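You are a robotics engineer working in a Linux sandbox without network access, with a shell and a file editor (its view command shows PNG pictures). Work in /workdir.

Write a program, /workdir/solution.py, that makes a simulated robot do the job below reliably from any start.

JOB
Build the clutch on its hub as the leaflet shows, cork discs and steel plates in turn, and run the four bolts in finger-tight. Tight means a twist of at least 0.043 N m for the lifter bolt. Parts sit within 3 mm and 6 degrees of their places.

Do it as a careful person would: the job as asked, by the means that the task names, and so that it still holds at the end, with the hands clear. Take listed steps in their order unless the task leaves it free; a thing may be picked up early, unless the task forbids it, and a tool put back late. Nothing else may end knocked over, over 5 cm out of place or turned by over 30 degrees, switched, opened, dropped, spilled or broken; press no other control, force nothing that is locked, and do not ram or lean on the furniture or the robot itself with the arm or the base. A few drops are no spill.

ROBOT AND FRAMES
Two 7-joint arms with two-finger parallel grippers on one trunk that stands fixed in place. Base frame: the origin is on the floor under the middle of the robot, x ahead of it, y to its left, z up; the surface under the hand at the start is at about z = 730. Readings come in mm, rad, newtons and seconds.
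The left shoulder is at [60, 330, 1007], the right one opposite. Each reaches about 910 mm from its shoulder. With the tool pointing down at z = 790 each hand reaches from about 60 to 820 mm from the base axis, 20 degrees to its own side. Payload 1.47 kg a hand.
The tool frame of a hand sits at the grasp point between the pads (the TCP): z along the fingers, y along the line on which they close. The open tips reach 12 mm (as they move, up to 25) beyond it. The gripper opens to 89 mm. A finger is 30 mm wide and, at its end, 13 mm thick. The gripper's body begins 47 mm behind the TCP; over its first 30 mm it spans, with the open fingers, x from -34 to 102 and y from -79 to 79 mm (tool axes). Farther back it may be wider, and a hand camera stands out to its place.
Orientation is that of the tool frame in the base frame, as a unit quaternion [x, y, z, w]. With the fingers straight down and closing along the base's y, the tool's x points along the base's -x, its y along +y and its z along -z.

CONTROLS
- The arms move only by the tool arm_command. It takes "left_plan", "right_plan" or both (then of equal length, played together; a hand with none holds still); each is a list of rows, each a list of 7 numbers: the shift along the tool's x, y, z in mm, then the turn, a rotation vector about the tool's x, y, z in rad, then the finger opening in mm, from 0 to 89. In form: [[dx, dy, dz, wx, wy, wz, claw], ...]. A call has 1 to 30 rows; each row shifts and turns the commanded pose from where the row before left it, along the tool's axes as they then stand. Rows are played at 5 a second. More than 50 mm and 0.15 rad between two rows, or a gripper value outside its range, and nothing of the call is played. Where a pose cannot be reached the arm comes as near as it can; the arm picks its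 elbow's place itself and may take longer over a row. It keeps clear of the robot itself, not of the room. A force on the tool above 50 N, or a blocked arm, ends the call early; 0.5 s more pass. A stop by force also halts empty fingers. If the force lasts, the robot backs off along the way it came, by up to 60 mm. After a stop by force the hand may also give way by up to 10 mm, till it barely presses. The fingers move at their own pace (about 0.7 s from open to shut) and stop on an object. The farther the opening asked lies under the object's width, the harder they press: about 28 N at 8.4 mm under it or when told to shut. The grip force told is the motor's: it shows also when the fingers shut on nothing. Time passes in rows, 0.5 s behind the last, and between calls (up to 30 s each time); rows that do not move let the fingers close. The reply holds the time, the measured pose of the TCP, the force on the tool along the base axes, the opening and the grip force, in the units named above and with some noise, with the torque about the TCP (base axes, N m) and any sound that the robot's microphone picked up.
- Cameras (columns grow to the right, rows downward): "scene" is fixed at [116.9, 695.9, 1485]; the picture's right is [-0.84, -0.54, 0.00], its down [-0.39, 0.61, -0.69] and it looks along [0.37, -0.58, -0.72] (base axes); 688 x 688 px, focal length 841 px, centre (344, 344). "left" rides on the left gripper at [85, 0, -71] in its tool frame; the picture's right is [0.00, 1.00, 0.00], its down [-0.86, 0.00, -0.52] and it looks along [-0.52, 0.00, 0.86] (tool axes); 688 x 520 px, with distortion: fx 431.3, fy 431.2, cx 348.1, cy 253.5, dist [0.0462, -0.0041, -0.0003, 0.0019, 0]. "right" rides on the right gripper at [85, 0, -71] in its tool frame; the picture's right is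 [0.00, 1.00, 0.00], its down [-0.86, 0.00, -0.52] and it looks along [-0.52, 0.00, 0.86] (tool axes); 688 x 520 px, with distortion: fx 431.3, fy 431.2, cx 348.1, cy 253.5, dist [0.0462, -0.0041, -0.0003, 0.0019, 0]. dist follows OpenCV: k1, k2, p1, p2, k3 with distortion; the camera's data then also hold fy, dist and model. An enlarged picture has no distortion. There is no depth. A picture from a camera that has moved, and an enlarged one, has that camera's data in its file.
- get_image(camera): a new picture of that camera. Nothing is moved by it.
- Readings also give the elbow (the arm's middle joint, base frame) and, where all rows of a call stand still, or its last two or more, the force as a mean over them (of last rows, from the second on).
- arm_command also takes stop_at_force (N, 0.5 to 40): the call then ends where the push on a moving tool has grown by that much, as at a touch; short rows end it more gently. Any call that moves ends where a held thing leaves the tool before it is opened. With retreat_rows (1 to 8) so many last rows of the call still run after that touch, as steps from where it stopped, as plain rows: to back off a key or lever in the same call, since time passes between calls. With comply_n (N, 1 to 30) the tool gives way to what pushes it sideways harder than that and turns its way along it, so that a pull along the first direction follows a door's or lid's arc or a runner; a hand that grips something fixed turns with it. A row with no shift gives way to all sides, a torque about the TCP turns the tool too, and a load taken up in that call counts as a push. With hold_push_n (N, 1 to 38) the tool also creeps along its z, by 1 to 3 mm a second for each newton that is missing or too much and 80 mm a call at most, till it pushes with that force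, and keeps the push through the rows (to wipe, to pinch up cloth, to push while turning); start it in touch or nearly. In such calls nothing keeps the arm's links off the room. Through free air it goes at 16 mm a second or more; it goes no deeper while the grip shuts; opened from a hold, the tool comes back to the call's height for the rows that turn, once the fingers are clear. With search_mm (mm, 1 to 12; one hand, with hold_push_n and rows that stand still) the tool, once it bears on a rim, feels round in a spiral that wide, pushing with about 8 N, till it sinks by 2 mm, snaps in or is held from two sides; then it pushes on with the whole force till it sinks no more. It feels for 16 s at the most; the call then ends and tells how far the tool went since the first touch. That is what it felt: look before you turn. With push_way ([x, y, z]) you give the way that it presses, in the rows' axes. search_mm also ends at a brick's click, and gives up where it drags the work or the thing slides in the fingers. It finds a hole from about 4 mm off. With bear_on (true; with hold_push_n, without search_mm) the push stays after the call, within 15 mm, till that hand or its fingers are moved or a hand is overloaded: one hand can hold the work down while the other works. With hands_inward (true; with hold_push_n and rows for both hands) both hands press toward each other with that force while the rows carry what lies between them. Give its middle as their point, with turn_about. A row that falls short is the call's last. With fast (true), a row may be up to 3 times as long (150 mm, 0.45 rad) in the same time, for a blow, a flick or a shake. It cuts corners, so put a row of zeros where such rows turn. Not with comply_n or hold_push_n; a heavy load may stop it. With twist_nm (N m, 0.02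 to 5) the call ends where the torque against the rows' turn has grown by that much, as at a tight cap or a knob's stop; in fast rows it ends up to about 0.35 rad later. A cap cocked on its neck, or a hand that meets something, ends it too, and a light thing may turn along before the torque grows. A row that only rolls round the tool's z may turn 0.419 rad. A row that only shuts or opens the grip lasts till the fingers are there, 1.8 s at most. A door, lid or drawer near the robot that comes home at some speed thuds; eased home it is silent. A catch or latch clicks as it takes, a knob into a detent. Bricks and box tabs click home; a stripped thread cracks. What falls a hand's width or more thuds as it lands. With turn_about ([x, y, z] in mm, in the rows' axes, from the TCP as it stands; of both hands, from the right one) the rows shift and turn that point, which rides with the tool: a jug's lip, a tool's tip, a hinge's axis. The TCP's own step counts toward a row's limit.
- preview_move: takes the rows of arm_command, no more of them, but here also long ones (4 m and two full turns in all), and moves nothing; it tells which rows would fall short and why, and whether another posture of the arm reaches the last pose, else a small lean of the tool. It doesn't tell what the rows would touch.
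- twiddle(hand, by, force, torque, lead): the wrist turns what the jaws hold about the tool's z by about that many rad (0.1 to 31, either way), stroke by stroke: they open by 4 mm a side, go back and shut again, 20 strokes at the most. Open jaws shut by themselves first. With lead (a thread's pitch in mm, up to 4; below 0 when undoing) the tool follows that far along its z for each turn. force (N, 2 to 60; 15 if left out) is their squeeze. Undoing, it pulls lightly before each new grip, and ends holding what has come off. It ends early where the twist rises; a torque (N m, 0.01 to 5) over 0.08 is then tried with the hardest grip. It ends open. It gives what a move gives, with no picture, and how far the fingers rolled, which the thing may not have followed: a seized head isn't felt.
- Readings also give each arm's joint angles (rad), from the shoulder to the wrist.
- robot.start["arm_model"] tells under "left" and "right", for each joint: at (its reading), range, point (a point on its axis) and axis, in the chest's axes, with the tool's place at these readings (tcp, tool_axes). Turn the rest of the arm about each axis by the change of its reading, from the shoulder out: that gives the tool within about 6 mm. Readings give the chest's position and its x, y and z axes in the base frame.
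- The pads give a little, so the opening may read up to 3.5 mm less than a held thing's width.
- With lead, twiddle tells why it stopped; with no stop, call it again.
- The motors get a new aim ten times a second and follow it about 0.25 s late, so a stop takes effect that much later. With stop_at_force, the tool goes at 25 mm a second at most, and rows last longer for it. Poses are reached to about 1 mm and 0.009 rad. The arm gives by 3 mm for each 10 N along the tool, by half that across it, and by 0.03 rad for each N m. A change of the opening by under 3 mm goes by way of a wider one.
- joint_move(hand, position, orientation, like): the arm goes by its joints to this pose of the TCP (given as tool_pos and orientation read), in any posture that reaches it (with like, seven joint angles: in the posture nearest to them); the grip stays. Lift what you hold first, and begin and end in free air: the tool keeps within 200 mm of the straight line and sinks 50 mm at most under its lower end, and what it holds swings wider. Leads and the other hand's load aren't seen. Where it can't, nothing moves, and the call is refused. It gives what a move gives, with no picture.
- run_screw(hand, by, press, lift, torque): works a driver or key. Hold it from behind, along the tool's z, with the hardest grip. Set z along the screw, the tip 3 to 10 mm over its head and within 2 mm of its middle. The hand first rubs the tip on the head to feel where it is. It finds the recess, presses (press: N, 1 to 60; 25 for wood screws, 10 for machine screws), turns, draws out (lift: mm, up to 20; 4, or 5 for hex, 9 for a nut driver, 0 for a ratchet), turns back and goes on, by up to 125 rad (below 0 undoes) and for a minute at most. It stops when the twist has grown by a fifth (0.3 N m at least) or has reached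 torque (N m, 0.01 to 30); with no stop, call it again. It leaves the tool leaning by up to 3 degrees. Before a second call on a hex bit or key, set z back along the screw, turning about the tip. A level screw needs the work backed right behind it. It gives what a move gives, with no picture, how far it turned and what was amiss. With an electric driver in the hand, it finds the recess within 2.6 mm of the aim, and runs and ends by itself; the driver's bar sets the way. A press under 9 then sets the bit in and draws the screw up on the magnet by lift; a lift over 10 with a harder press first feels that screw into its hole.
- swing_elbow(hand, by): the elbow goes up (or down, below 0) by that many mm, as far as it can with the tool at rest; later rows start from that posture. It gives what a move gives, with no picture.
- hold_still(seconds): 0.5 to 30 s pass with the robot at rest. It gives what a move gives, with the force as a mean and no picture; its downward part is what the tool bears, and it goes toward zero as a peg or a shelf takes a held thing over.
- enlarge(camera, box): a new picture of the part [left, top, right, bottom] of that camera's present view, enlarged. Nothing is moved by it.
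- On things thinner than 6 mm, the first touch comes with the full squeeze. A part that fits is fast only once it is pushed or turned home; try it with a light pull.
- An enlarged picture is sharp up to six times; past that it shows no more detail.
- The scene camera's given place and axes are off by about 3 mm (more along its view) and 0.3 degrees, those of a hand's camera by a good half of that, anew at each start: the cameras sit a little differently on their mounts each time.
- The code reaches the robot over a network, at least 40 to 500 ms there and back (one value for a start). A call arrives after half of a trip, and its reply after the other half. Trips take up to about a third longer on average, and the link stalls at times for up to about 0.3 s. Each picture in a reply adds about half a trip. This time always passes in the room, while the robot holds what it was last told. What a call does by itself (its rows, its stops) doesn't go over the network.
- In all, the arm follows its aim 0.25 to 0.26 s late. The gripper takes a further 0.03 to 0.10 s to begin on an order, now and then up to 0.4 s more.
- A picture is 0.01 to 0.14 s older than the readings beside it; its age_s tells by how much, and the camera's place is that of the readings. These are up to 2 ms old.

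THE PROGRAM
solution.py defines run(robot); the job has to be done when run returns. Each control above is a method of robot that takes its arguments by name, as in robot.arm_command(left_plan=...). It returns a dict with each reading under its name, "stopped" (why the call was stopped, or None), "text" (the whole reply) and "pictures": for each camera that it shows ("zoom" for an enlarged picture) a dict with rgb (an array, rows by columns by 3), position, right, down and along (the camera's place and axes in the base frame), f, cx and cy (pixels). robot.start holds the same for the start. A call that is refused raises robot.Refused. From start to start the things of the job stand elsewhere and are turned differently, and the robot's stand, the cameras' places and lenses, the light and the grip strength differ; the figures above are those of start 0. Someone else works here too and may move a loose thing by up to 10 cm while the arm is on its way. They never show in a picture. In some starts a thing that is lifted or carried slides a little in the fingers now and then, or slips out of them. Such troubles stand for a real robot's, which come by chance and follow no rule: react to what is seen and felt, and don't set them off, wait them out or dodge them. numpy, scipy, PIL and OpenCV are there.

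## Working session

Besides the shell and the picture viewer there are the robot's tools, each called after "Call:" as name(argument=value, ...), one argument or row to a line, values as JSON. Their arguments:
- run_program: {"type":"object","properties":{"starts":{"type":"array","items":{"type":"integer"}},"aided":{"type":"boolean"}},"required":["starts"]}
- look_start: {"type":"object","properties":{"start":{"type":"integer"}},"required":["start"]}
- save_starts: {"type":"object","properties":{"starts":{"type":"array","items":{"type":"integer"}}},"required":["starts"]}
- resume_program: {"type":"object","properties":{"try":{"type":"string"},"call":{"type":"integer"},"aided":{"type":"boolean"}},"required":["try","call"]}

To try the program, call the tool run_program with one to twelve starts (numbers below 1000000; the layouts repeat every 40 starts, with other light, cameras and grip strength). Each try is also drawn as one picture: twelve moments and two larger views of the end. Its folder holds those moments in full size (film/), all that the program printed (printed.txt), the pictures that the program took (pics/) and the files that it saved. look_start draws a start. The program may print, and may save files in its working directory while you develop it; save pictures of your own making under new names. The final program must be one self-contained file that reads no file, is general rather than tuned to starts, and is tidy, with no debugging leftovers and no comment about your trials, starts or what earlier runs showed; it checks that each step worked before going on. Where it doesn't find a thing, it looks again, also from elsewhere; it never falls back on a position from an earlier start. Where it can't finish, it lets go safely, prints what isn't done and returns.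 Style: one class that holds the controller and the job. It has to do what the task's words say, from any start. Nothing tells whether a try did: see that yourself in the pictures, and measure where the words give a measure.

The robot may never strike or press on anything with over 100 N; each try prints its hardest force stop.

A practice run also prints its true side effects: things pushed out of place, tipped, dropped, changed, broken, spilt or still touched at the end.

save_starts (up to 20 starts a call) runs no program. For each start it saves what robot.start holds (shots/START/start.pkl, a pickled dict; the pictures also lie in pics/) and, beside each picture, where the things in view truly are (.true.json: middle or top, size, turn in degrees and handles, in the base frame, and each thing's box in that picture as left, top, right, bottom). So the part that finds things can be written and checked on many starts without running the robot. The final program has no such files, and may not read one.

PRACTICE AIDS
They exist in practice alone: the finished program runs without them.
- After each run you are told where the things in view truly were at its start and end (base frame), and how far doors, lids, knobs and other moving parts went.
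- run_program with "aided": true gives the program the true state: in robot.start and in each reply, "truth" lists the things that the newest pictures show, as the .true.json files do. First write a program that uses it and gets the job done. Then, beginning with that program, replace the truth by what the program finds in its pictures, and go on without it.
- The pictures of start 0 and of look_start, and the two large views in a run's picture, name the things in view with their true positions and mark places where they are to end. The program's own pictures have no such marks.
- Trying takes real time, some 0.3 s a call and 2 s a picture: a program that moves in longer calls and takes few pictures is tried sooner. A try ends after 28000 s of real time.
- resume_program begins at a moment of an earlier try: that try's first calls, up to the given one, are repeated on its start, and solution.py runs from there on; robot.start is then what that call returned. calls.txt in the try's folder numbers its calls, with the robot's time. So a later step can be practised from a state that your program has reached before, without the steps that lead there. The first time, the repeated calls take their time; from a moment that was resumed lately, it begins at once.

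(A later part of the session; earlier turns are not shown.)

```bash
cd /workdir; ls; ls src; wc -l src/*; rm -rf src_bak_0305; cp -r src src_bak_0305; grep -n "LIES" -A12 src/f_hint.py | head -80
```

```text
dev
pics
runs
shots
solution.py
src
src_bak_0005
src_bak_0110
src_bak_0200
src_bak_1630
src_bak_1750
src_bak_1915
src_bak_1930
src_bak_1940
src_bak_2020
src_bak_2135
src_bak_2330
start0
view
a_base.py
b_shapes.py
c_fit.py
d_hand.py
e_room.py
f_hint.py
m_core.py
n_travel.py
o_find.py
p_handle.py
q_job.py
   116 src/a_base.py
   132 src/b_shapes.py
   299 src/c_fit.py
   117 src/d_hand.py
   253 src/e_room.py
   183 src/f_hint.py
   140 src/m_core.py
   186 src/n_travel.py
   158 src/o_find.py
   335 src/p_handle.py
   472 src/q_job.py
  2391 total
12:LIES = {"cork": [(0, 360, 6)], "steel": [(0, 360, 6)], "gold": [(0, 360, 6)], "star": [(0, 360, 7), (18, 60, 7)],
13-        "spring": [(0, 360, 2), (90, 30, 6), (45, 60, 15)],
14-        "bolt": [(0, 360, 2), (180, 360, 2), (72, 30, 6), (100, 30, 6), (18, 60, 6), (40, 60, 12)]}
15-
16-
17-def disc(radius):
18-    size = 2 * int(radius / CELL) + 1
19-    return cv2.getStructuringElement(cv2.MORPH_ELLIPSE, (size, size))
20-
21-
22-def opened(mask, radius):
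23-    return cv2.morphologyEx(mask.astype(np.uint8), cv2.MORPH_OPEN, disc(radius)) > 0
24-
--
163:        for tilt, step, doubt in LIES[kind]:
164-            prior = spread(2.5, 0.7, doubt, 0.4 * step if 20 < tilt < 160 else 3) + 4.5 ** 2 * np.outer(ray, ray)
165-            depths = (0, 3, 6, 9) if sheltered and kind == "bolt" and not tilt else (0,)
166-            for angle, deeper in product(range(0, 180 if tilt == 90 else 360, step), depths):
167-                origin, axes = first_guess(view, kind, about_z(angle) @ about_y(tilt), point, floor, covers)
168-                guess = (origin - deeper * unit(ray[:3] * [1, 1, 0]), axes)
169-                found = fit(view, kind, guess, spread(1.8, 1, doubt, 3) if deeper else prior, covers, True)
170-                fits.append((found.score + found.proof - 0.012 * doubt - 0.25 * (sheltered and tilt > 30), found))
171-            best = max(fits, key=itemgetter(0))[1]
172-            if convincing(best, 0.2):
173-                return best
174-    return best
175-
```

```bash
cd /workdir; cat src/a_base.py src/b_shapes.py src/f_hint.py
```

```text
"""Builds a multi-plate clutch on its hub with two arms and their hand cameras.

Lengths are in mm, angles in radians unless a name or a docstring says degrees.
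A pose is a pair (position, rotation matrix).
"""
from bisect import bisect
from functools import partial
from itertools import chain, islice, product
from operator import attrgetter, itemgetter
from types import SimpleNamespace as Record

import cv2
import numpy as np
from scipy.spatial.distance import cdist
from scipy.spatial.transform import Rotation

HANDS = ("left", "right")
RINGS, ROUND, SLIM = ("cork", "steel"), ("cork", "steel", "gold"), ("spring", "bolt")
UP = np.array([0.0, 0.0, 1.0])
FINGERS_DOWN = np.diag([-1.0, 1.0, -1.0])
TABLE = 730.0
BOARD_TOP, RIB_TOP = TABLE + 6, TABLE + 13
CRUISE = TABLE + 115
HOVER = 15.0
BODY_SPARE = 16.0
RELEASE = 5.5
ROLL = 23.0
FINGER_TIGHT = 0.1
OVERVIEW, CLOSE_VIEW = 390.0, 250.0
LIKELY = 0.4
DRAW_BACK = 45.0
HOOK_RUN = 42.0
SLOPES = (90, 60, 45, 38, 32, 27, 23)
WORK_AREA = np.array([(-140.0, -465.0), (420.0, 520.0)])


# ---------------------------------------------------------------- geometry

def without(things, *left_out):
    return [thing for thing in things if all(thing is not other for other in left_out)]


def other_than(hand):
    return HANDS[1 - HANDS.index(hand)]


def unit(v):
    v = np.asarray(v, float)
    return v / np.maximum(norm(v), 1e-9)[..., None]


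def norm(v):
    return np.sqrt(np.einsum("...i,...i->...", v, v))


def turn(vector):
    """Rotation matrix of a rotation vector."""
    return cv2.Rodrigues(np.array(vector, float))[0]


def turn_of(matrix):
    return cv2.Rodrigues(matrix)[0].ravel()


def about_x(degrees):
    return turn([np.radians(degrees), 0, 0])


def about_y(degrees):
    return turn([0, np.radians(degrees), 0])


def about_z(degrees):
    return turn([0, 0, np.radians(degrees)])


def swing(start, end):
    """The shortest rotation that takes one direction to another."""
    axis = np.cross(unit(start), unit(end))
    if norm(axis) < 1e-9:
        axis = np.cross(unit(start), [0.6, 0.8, 0.0]) * 1e-8
    return turn(unit(axis * 1e6) * np.arctan2(norm(axis), unit(start) @ unit(end)))


def degrees_between(a, b):
    return np.degrees(np.arccos(np.clip(unit(a) @ unit(b), -1, 1)))


def wrap(value, period=360.0):
    return (value + period / 2) % period - period / 2


def heading(v):
    """Degrees from the x axis to a vector, seen from above."""
    return np.degrees(np.arctan2(v[1], v[0]))


def spoke(degrees):
    a = np.radians(degrees)
    return np.stack([np.cos(a), np.sin(a), 0 * a], -1)


def to_world(pose, points):
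    return np.asarray(points, float) @ pose[1].T + pose[0]


def to_local(pose, points):
    return (np.asarray(points, float) - pose[0]) @ pose[1]


def compose(outer, inner):
    return to_world(outer, inner[0]), outer[1] @ inner[1]


def inverse(pose):
    return -pose[1].T @ pose[0], pose[1].T


# ------------------------------------------------------------------ shapes
# A shape has its origin under its middle and z along its axis. It is a set of
# edge points (place, tangent, normal of the wall, +1 for an upper edge or -1
# for a lower one, 1 if the edge looks the same at any turn about z) and a set
# of tubes (x, y, inner radius, outer radius, bottom, top) that hide edges.

def arc(radius, degrees, centre=(0, 0), hole=False):
    """Points of a circle at the given angles, with the normals of its wall."""
    way = spoke(np.asarray(degrees, float).ravel())
    return way * radius + [*centre, 0], -way if hole else way


def circle(radius, count, centre=(0, 0), hole=False):
    return arc(radius, (np.arange(count) + 0.5) * 360 / count, centre, hole)


def repeated(points, normals, count, first=0.0):
    turns = [about_z(first + 360 / count * k) for k in range(count)]
    flat = [np.c_[np.array(a, float), np.zeros(len(a))] for a in (points, normals)]
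    return tuple(np.vstack([a @ t.T for t in turns]) for a in flat)


def edge(contour, z, side=1, is_round=False):
    points, normals = contour
    tags = np.tile([side, is_round], (len(points), 1))
    return np.c_[points + z * UP, np.cross(UP, normals), normals, tags]


def wall(contour, bottom, top, is_round=False):
    return np.vstack([edge(contour, top, 1, is_round), edge(contour, bottom, -1, is_round)])


def shape(edges, tubes, period, flanks=()):
    tubes = np.array(tubes, float)
    return Record(edges=np.vstack(edges), tubes=tubes, period=period, flanks=flanks,
                  radius=(norm(tubes[:, :2]) + tubes[:, 3]).max(), height=tubes[:, 5].max())


def twelfths(*offsets):
    return np.add.outer(np.arange(12) * 30.0, offsets)


def teeth(root, tip, width):
    """Tips and flanks of twelve square teeth."""
    way, half, middle = np.sign(tip - root), width / 2, (root + tip) / 2
    return repeated([(tip, -half / 2), (tip, half / 2), (middle, -half), (middle, half)],
                    [(way, 0), (way, 0), (0, -1), (0, 1)], 12)


def star_rim():
    half = np.array([(20.4, 5), (22.2, 9), (23.2, 14.3), (22.5, 18.7)])
    slant = spoke(np.array([-25.0, -21, 0, 22]))[:, :2]
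    return repeated([(19, 0), *half, (21.1, 21.1), *half[:, ::-1]],
                    [(1, 0), *slant, (0.707, 0.707), *slant[:, ::-1]], 4)


def hub_shape():
    sides = ([(58.6, y) for y in range(-60, 61, 15)], [(x, 68.4) for x in range(-48, 49, 16)])
    edges = [wall(circle(51.8, 60), FLANGE_TOP - 4, FLANGE_TOP, True),
             edge(circle(36.1, 48), DRUM_TOP, 1, True),
             edge(circle(34.2, 48, hole=True), DRUM_TOP, 1, True),
             edge(repeated(sides[0], [(1, 0)] * len(sides[0]), 2), 0),
             edge(repeated(sides[1], [(0, 1)] * len(sides[1]), 2), 0)]
    edges += [edge(circle(3.15, 12, p, hole=True), POST_TOP) for p in POSTS]
    posts = [(*p, 0, 5, 30, POST_TOP) for p in POSTS]
    tubes = [(0, 0, 0, 51.8, FLANGE_TOP - 4, FLANGE_TOP), (0, 0, 34.2, 36.1, FLANGE_TOP, DRUM_TOP),
             (0, 0, 34.2, 39, FLANGE_TOP, DRUM_TOP - 6), (0, 0, 0, COLUMN, 0, FLANGE_TOP),
             *[(*screw, 0, 7.5, 0, 5.5) for screw in SCREWS]]
    return shape(edges, tubes + posts, 180, [(*p, 5, DRUM_TOP + 2, POST_TOP - 2) for p in POSTS])


def bolt_shape():
    corners = [[*(5.77 * spoke(angle) + z * UP), *UP, *spoke(angle + slant), 0, 0]
               for angle in np.arange(30.0, 360, 60) for z, slant in ((15.5, -25), (16.7, 25), (17.9, -25), (19.1, 25))]
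    edges = [edge(circle(4.45, 16), 21, 1, True), wall(circle(7, 28), 13, 14.15, True),
             edge(circle(2.8, 14), 0.9, -1, True), corners,
             edge(repeated([(5, -1.73), (5, 0), (5, 1.73)], [(1, 0)] * 3, 6), 20.4)]
    return shape(edges, [(0, 0, 0, 3, 0, 13), (0, 0, 0, 7, 13, 14.15), (0, 0, 0, 5.2, 14.15, 20.4)], 60,
                 [(0, 0, 2.8, 1, 12)])


def coil(turns=5.5, end=0.9, rise=2.05, radius=6.8, low=1.08):
    """The middle of a spring's wire; the coils at its ends lie closer."""
    along = np.linspace(0, turns, int(turns * 64))
    heights = np.interp(along, [0, end, turns - end, turns], [low, low + rise, 22 - low - rise, 22 - low])
    return radius * spoke(360 * along) + heights[:, None] * UP


COIL, WIRE = coil(), 1.06
POST = 14.85
POSTS = [(POST, POST), (-POST, -POST), (-POST, POST), (POST, -POST)]
SCREWS = list(product((-48, 48), (-58, 58)))
COLUMN, FLANGE, CORK_TEETH = 25.0, 51.8, 57.0
FLANGE_TOP, DRUM_TOP, POST_TOP = 26.0, 51.8, 71.6
BASE_SIZE, BASE_TOP, BOLT_SEAT, SHANK = np.array([58.6, 68.4]), TABLE + 8, 61.7, 6.0
STEPS = [*[(RINGS[k % 2], (0, 0, FLANGE_TOP - 0.2 + 2.22 * k)) for k in range(7)], ("gold", (0, 0, 41.8)),
         *[("spring", (*post, 46.0)) for post in POSTS], ("star", (0, 0, 68.2)),
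         *[("bolt", (*post, 68.0)) for post in POSTS]]
LAST_CORK = 6
STEEL_WEIGHT = 0.42
NAMES = {"cork": "cork disc", "steel": "steel plate", "gold": "pressure plate", "spring": "spring",
         "star": "star plate", "bolt": "bolt"}
SHAPES = {
    "hub": hub_shape(),
    "posts": shape([edge(circle(3.15, 24, p, hole=True), POST_TOP) for p in POSTS],
                   [(*p, 0, 5, 30, POST_TOP) for p in POSTS], 90),
    "cork": shape([edge(arc(50.7, twelfths(3.5, 11, 19, 26.5)), 3, 1, True),
                   edge(circle(40.7, 48, hole=True), 3, 1, True),
                   edge(circle(40.05, 48, hole=True), 2.1, 1, True),
                   edge(circle(40.05, 48, hole=True), 0.7, -1, True),
                   edge(teeth(52, 57, 11.2), 2.3)],
                  [(0, 0, 40.1, 51, 0, 3)], 30),
    "steel": shape([wall(circle(51.1, 72), 0, 2, True),
                    wall(arc(40.2, twelfths(8, 15, 22), hole=True), 0, 2, True),
                    edge(teeth(40.2, 37.3, 6.2), 2)],
                   [(0, 0, 40.2, 51.1, 0, 2)], 30),
    "gold": shape([edge(circle(51.5, 60), 13.4, 1, True), edge(circle(52.9, 60), 12, 1, True),
                   edge(circle(52.9, 60), 1, -1, True),
                   edge(circle(29.7, 40, hole=True), 12.6, 1, True),
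                   edge(circle(11.3, 20, hole=True), 3.4, 1, True),
                   *[edge(circle(5.5, 12, p, hole=True), 3.4) for p in POSTS]],
                  [(0, 0, 29.3, 53, 0, 12.4), (0, 0, 11.3, 30, 0, 3.4)], 90),
    "star": shape([wall(star_rim(), 0.4, 4.7),
                   wall(circle(10.45, 28), 0.3, 7.5, True), wall(circle(7, 20), 0.3, 7.5, True),
                   *[edge(circle(5.5, 12, p, hole=True), 5) for p in POSTS],
                   *[edge(circle(5.5, 12, p), 0, -1) for p in POSTS]],
                  [(0, 0, 5, 13, 0, 7.7), *[(*p, 5.5, 8.5, 0, 5) for p in POSTS]], 90),
    "spring": shape([wall(circle(6.85, 24), 1.8, 20.2, True)], [(0, 0, 5.7, 8, 0, 22)], 360),
    "bolt": bolt_shape(),
}


# ------------------------------------------------------------------ finding
# The bench is mapped on a grid. A tint is the logarithm of red and of blue against green.

CELL = 2.0
GRID = np.moveaxis(np.mgrid[150:1000:CELL, -760:620:CELL], 0, -1)
PART_LEVEL = TABLE + 13
TINTS = {"wood": (0.2, -0.29), "grey": (0.05, -0.08), "yellow": (0.26, -0.54), "green": (-0.2, -0.22),
         "blue": (-0.13, 0.13), "navy": (-0.2, 0.42), "red": (0.62, -0.14)}
# How a loose part may lie: its tilt, the step between the headings to try and the doubt in its tilt, in degrees.
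LIES = {"cork": [(0, 360, 6)], "steel": [(0, 360, 6)], "gold": [(0, 360, 6)], "star": [(0, 360, 7), (18, 60, 7)],
        "spring": [(0, 360, 2), (90, 30, 6), (45, 60, 15)],
        "bolt": [(0, 360, 2), (180, 360, 2), (72, 30, 6), (100, 30, 6), (18, 60, 6), (40, 60, 12)]}


def disc(radius):
    size = 2 * int(radius / CELL) + 1
    return cv2.getStructuringElement(cv2.MORPH_ELLIPSE, (size, size))


def opened(mask, radius):
    return cv2.morphologyEx(mask.astype(np.uint8), cv2.MORPH_OPEN, disc(radius)) > 0


def closed(mask, radius):
    return ~opened(~mask, radius)


def cells_of(points):
    cells = np.rint((np.reshape(points, (-1, 3))[:, :2] - GRID[0, 0]) / CELL).astype(int)
    return tuple(np.clip(cells, 0, np.array(GRID.shape[:2]) - 1).T)


def footprint(points, margin):
    """The cells within a margin of these points."""
    mask = np.zeros(GRID.shape[:2], np.uint8)
    mask[cells_of(points)] = 1
    return cv2.dilate(mask, disc(margin)) > 0


def plan_of(view, z):
    """A view laid on the grid at a height: its colours, its edges, and which surface each cell seems to be.

    An edge is a complex number with twice its direction as the phase.
    """
    pixels = project(view, np.dstack([GRID, np.full(GRID.shape[:2], z)]))
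    blur = round(max(0.8, 0.6 * pixels_per_mm(view, on_level(view, view.centre, z))), 1)
    image, shown = sample(log_image(view, blur), pixels), sample(view.free, pixels, cv2.BORDER_CONSTANT) > 0
    colour = np.log(np.exp(image) - 19)
    tint = colour[..., [0, 2]] - colour[..., [1]]
    woody = shown & (norm(tint - TINTS["wood"]) < 0.15)
    if woody.sum() > 500:
        tint += TINTS["wood"] - np.median(tint[woody], 0)
    labels = np.argmin([norm(tint - np.float32(reference)) for reference in TINTS.values()], 0)
    dx, dy = (cv2.Sobel(image, cv2.CV_32F, a, b) / 4 for a, b in ((0, 1), (1, 0)))
    edges = ((dx + 1j * dy) ** 2).sum(-1)
    edges *= cv2.erode(shown.astype(np.uint8), disc(CELL)) / (abs(edges) + 0.15 ** 2)
    return Record(view=view, z=z, light=image.mean(-1), tint=tint, shown=shown, edges=edges,
                  **{name: shown & (labels == k) for k, name in enumerate(TINTS)})


def explained_by(plan, things, margin):
    """The cells on which these things appear."""
    points = np.vstack([np.zeros((0, 3))] + [skin(thing) for thing in things])
    return footprint(on_level(plan.view, project(plan.view, points), plan.z), margin)


def ground_in(plan, things):
    """For each cell the height of the bench, a board or a rib; ribs show as thin light lines."""
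    bare = plan.shown & ~explained_by(plan, things, 3)
    painted, wooden = (cv2.GaussianBlur(np.float32(mask & bare), (0, 0), 2)
                       for mask in (plan.yellow | plan.green | plan.blue | plan.navy, plan.wood))
    board = painted > wooden
    lines = cv2.morphologyEx(np.where(bare, plan.light, plan.light.max()), cv2.MORPH_TOPHAT, disc(4)) * bare
    lines = np.uint8(lines > np.where(cv2.erode(np.uint8(board), disc(4)), 0.06, 0.16))
    _, labels, sizes, _ = cv2.connectedComponentsWithStats(lines)
    ribs = cv2.dilate(lines * (sizes[labels, cv2.CC_STAT_AREA] > 5), disc(2)) > 0
    return np.select([ribs, board], [RIB_TOP, BOARD_TOP], TABLE)


def on_circles(values, radii, width, waves=0):
    """For each cell, the mean of the values on circles round it, weighted by a wave along them."""
    offsets = np.add.outer(np.arange(-36, 37), 1j * np.arange(-36, 37)) * CELL
    band = sum(np.exp(-0.5 * ((abs(offsets) - radius) / width) ** 2) / radius for radius in radii)
    kernel = band / band.sum() * np.exp(1j * waves * np.angle(offsets))
    parts = (np.real, np.imag) if waves else (np.real,)
    return sum(cv2.filter2D(np.float32(part(values)), -1, np.float32(part(kernel))) for part in parts)


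def peaks_of(plan, response, least, apart):
    cells = np.nonzero((response > least) & (response >= cv2.dilate(response, disc(apart))))
    log('peaks', np.c_[GRID[cells], 100 * response[cells]].round().astype(int).tolist()[:12])  #D
    return [np.r_[cell, plan.z] for cell in GRID[cells][np.argsort(-response[cells])]]


def hub_hints(plan):
    """Middles of grey discs with red round them, most likely first."""
    return peaks_of(plan, on_circles(plan.red, (62,), 4) * on_circles(plan.grey, (12, 28, 42), 5), 0.08, 30)


def round_hints(plan, things, allowed):
    """Middles of what may be plates (two circles) or cork discs (a reddish band) other than these things."""
    new = plan.shown & ~explained_by(plan, things, 3)
    redness = cv2.morphologyEx(cv2.blur(plan.tint @ np.float32([1, 0.5]), (2, 2)), cv2.MORPH_TOPHAT, disc(10))
    edges, band = plan.edges * new, np.minimum(redness / 0.16, 1) * new
    response = np.max([on_circles(edges, (40.4, 51), 1.6, 2), on_circles(edges, (31, 54.5), 1.6, 2),
                       on_circles(band, (45.5,), 2) - on_circles(band, (33, 58), 2)], 0)
    return peaks_of(plan, response * allowed, 0.27, 6)


def star_hints(plan, allowed):
    """Middles of dark rings the size of the star plate's bearing with metal round them."""
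    darkness = on_circles(plan.light, (13,), 1) - on_circles(plan.light, (8,), 1)
    return peaks_of(plan, darkness * on_circles(plan.grey, (4, 8, 11), 1.5) * allowed, 0.36, 16)


def patch_hints(plan, things, allowed, kind):
    """Middles of patches with the colour and size of a spring or bolt; the things begin with the hub."""
    base = norm(GRID - on_level(plan.view, project(plan.view, things[0].pose[0]), plan.z)[:2]) < FLANGE
    if kind == "spring":
        mask = closed((plan.navy | plan.blue & base) & ~explained_by(plan, things[1:], 3), 8)
    else:
        mask = opened((plan.grey | plan.wood & base) & ~explained_by(plan, things, 4), CELL)
    close = pixels_per_mm(plan.view, on_level(plan.view, plan.view.centre, plan.z)) > 1.25
    glints = base | (plan.light > min(np.median(plan.light[plan.shown]) + 0.3, 5.55)) | (close or kind == "spring")
    count, labels = cv2.connectedComponents((mask & allowed).astype(np.uint8))
    patches = sorted((np.nonzero(labels == label) for label in range(1, count)), key=lambda cells: -len(cells[0]))
    return [np.r_[GRID[cells].mean(0), plan.z] for cells in patches
            if 8 <= len(cells[0]) <= 350 and plan.light[cells].std() > 0.05 and glints[cells].any()]


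def first_guess(view, kind, axes, point, floor, covers):
    """The pose on a floor at which what shows of a part appears in the direction of a point."""
    points, pixel = SURFACES[kind][::3] @ axes.T, project(view, point)
    lift = floor - points[:, 2].min()
    origin = np.r_[on_level(view, pixel, lift + points[:, 2].mean())[:2] - points[:, :2].mean(0), lift]
    for _ in range(3 if kind in SLIM else 0):
        shown = (points + origin)[~behind_things(points + origin, view, covers[:1])]
        if len(shown):
            origin += 0.8 * (on_level(view, pixel, shown[:, 2].mean()) - shown.mean(0))
    return origin, axes


def bolts_by_thread(view, point, floor, covers):
    """Fits of a lying bolt with its shank where a view shows a thread near a point."""
    patch, strength, way = max(((*thread_in(view, point, way, 19, 12), way) for way in spoke(np.arange(0.0, 180, 10))),
                               key=lambda found: found[1].max())
    pixel = project(view, np.average(patch, (0, 1), np.dstack([np.maximum(strength - 0.7 * strength.max(), 0)] * 3)))
    for angle, tilt in product((0, 180), (72, 103)) if strength.max() > 0.38 else ():
        axes = about_z(heading(way) + angle) @ about_y(tilt)
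        shank = on_level(view, pixel, floor - (SURFACES["bolt"] @ axes[2]).min() + SHANK * axes[2, 2])
        yield fit(view, "bolt", (shank - SHANK * axes[:, 2], axes), spread(1.2, 2, 4, 6), covers, True)


def recognise(view, point, kinds, floor, covers):
    """The part of one of these kinds that a view shows best toward a point; the covers begin with the hub."""
    ray = np.r_[(view.pose[0] - point) / (view.pose[0] - point)[2], 0, 0, 0]
    sheltered = kinds[0] in SLIM and norm((point - covers[0].pose[0])[:2]) < FLANGE
    threaded = bolts_by_thread(view, point, floor, covers) if kinds == ("bolt",) else ()
    fits = [(found.score + found.proof - 0.07 - 0.25 * sheltered, found) for found in threaded]
    for kind in kinds:
        for tilt, step, doubt in LIES[kind]:
            prior = spread(2.5, 0.7, doubt, 0.4 * step if 20 < tilt < 160 else 3) + 4.5 ** 2 * np.outer(ray, ray)
            depths = (0, 3, 6, 9) if sheltered and kind == "bolt" and not tilt else (0,)
            for angle, deeper in product(range(0, 180 if tilt == 90 else 360, step), depths):
                origin, axes = first_guess(view, kind, about_z(angle) @ about_y(tilt), point, floor, covers)
                guess = (origin - deeper * unit(ray[:3] * [1, 1, 0]), axes)
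                found = fit(view, kind, guess, spread(1.8, 1, doubt, 3) if deeper else prior, covers, True)
                fits.append((found.score + found.proof - 0.012 * doubt - 0.25 * (sheltered and tilt > 30), found))
            best = max(fits, key=itemgetter(0))[1]
            if convincing(best, 0.2):
                return best
    return best


def lies_on(upper, lower):
    """Whether one thing lies over a part of another."""
    if upper is lower or norm(middle(upper) - middle(lower)) > SHAPES[upper.kind].radius + SHAPES[lower.kind].radius:
        return False
    tops, bottoms = skin(upper), skin(lower)
    first, second = np.nonzero(cdist(tops[:, :2], bottoms[:, :2]) < 1.5)
    return len(first) > 12 and (tops[first, 2] - bottoms[second, 2]).mean() > 0
```

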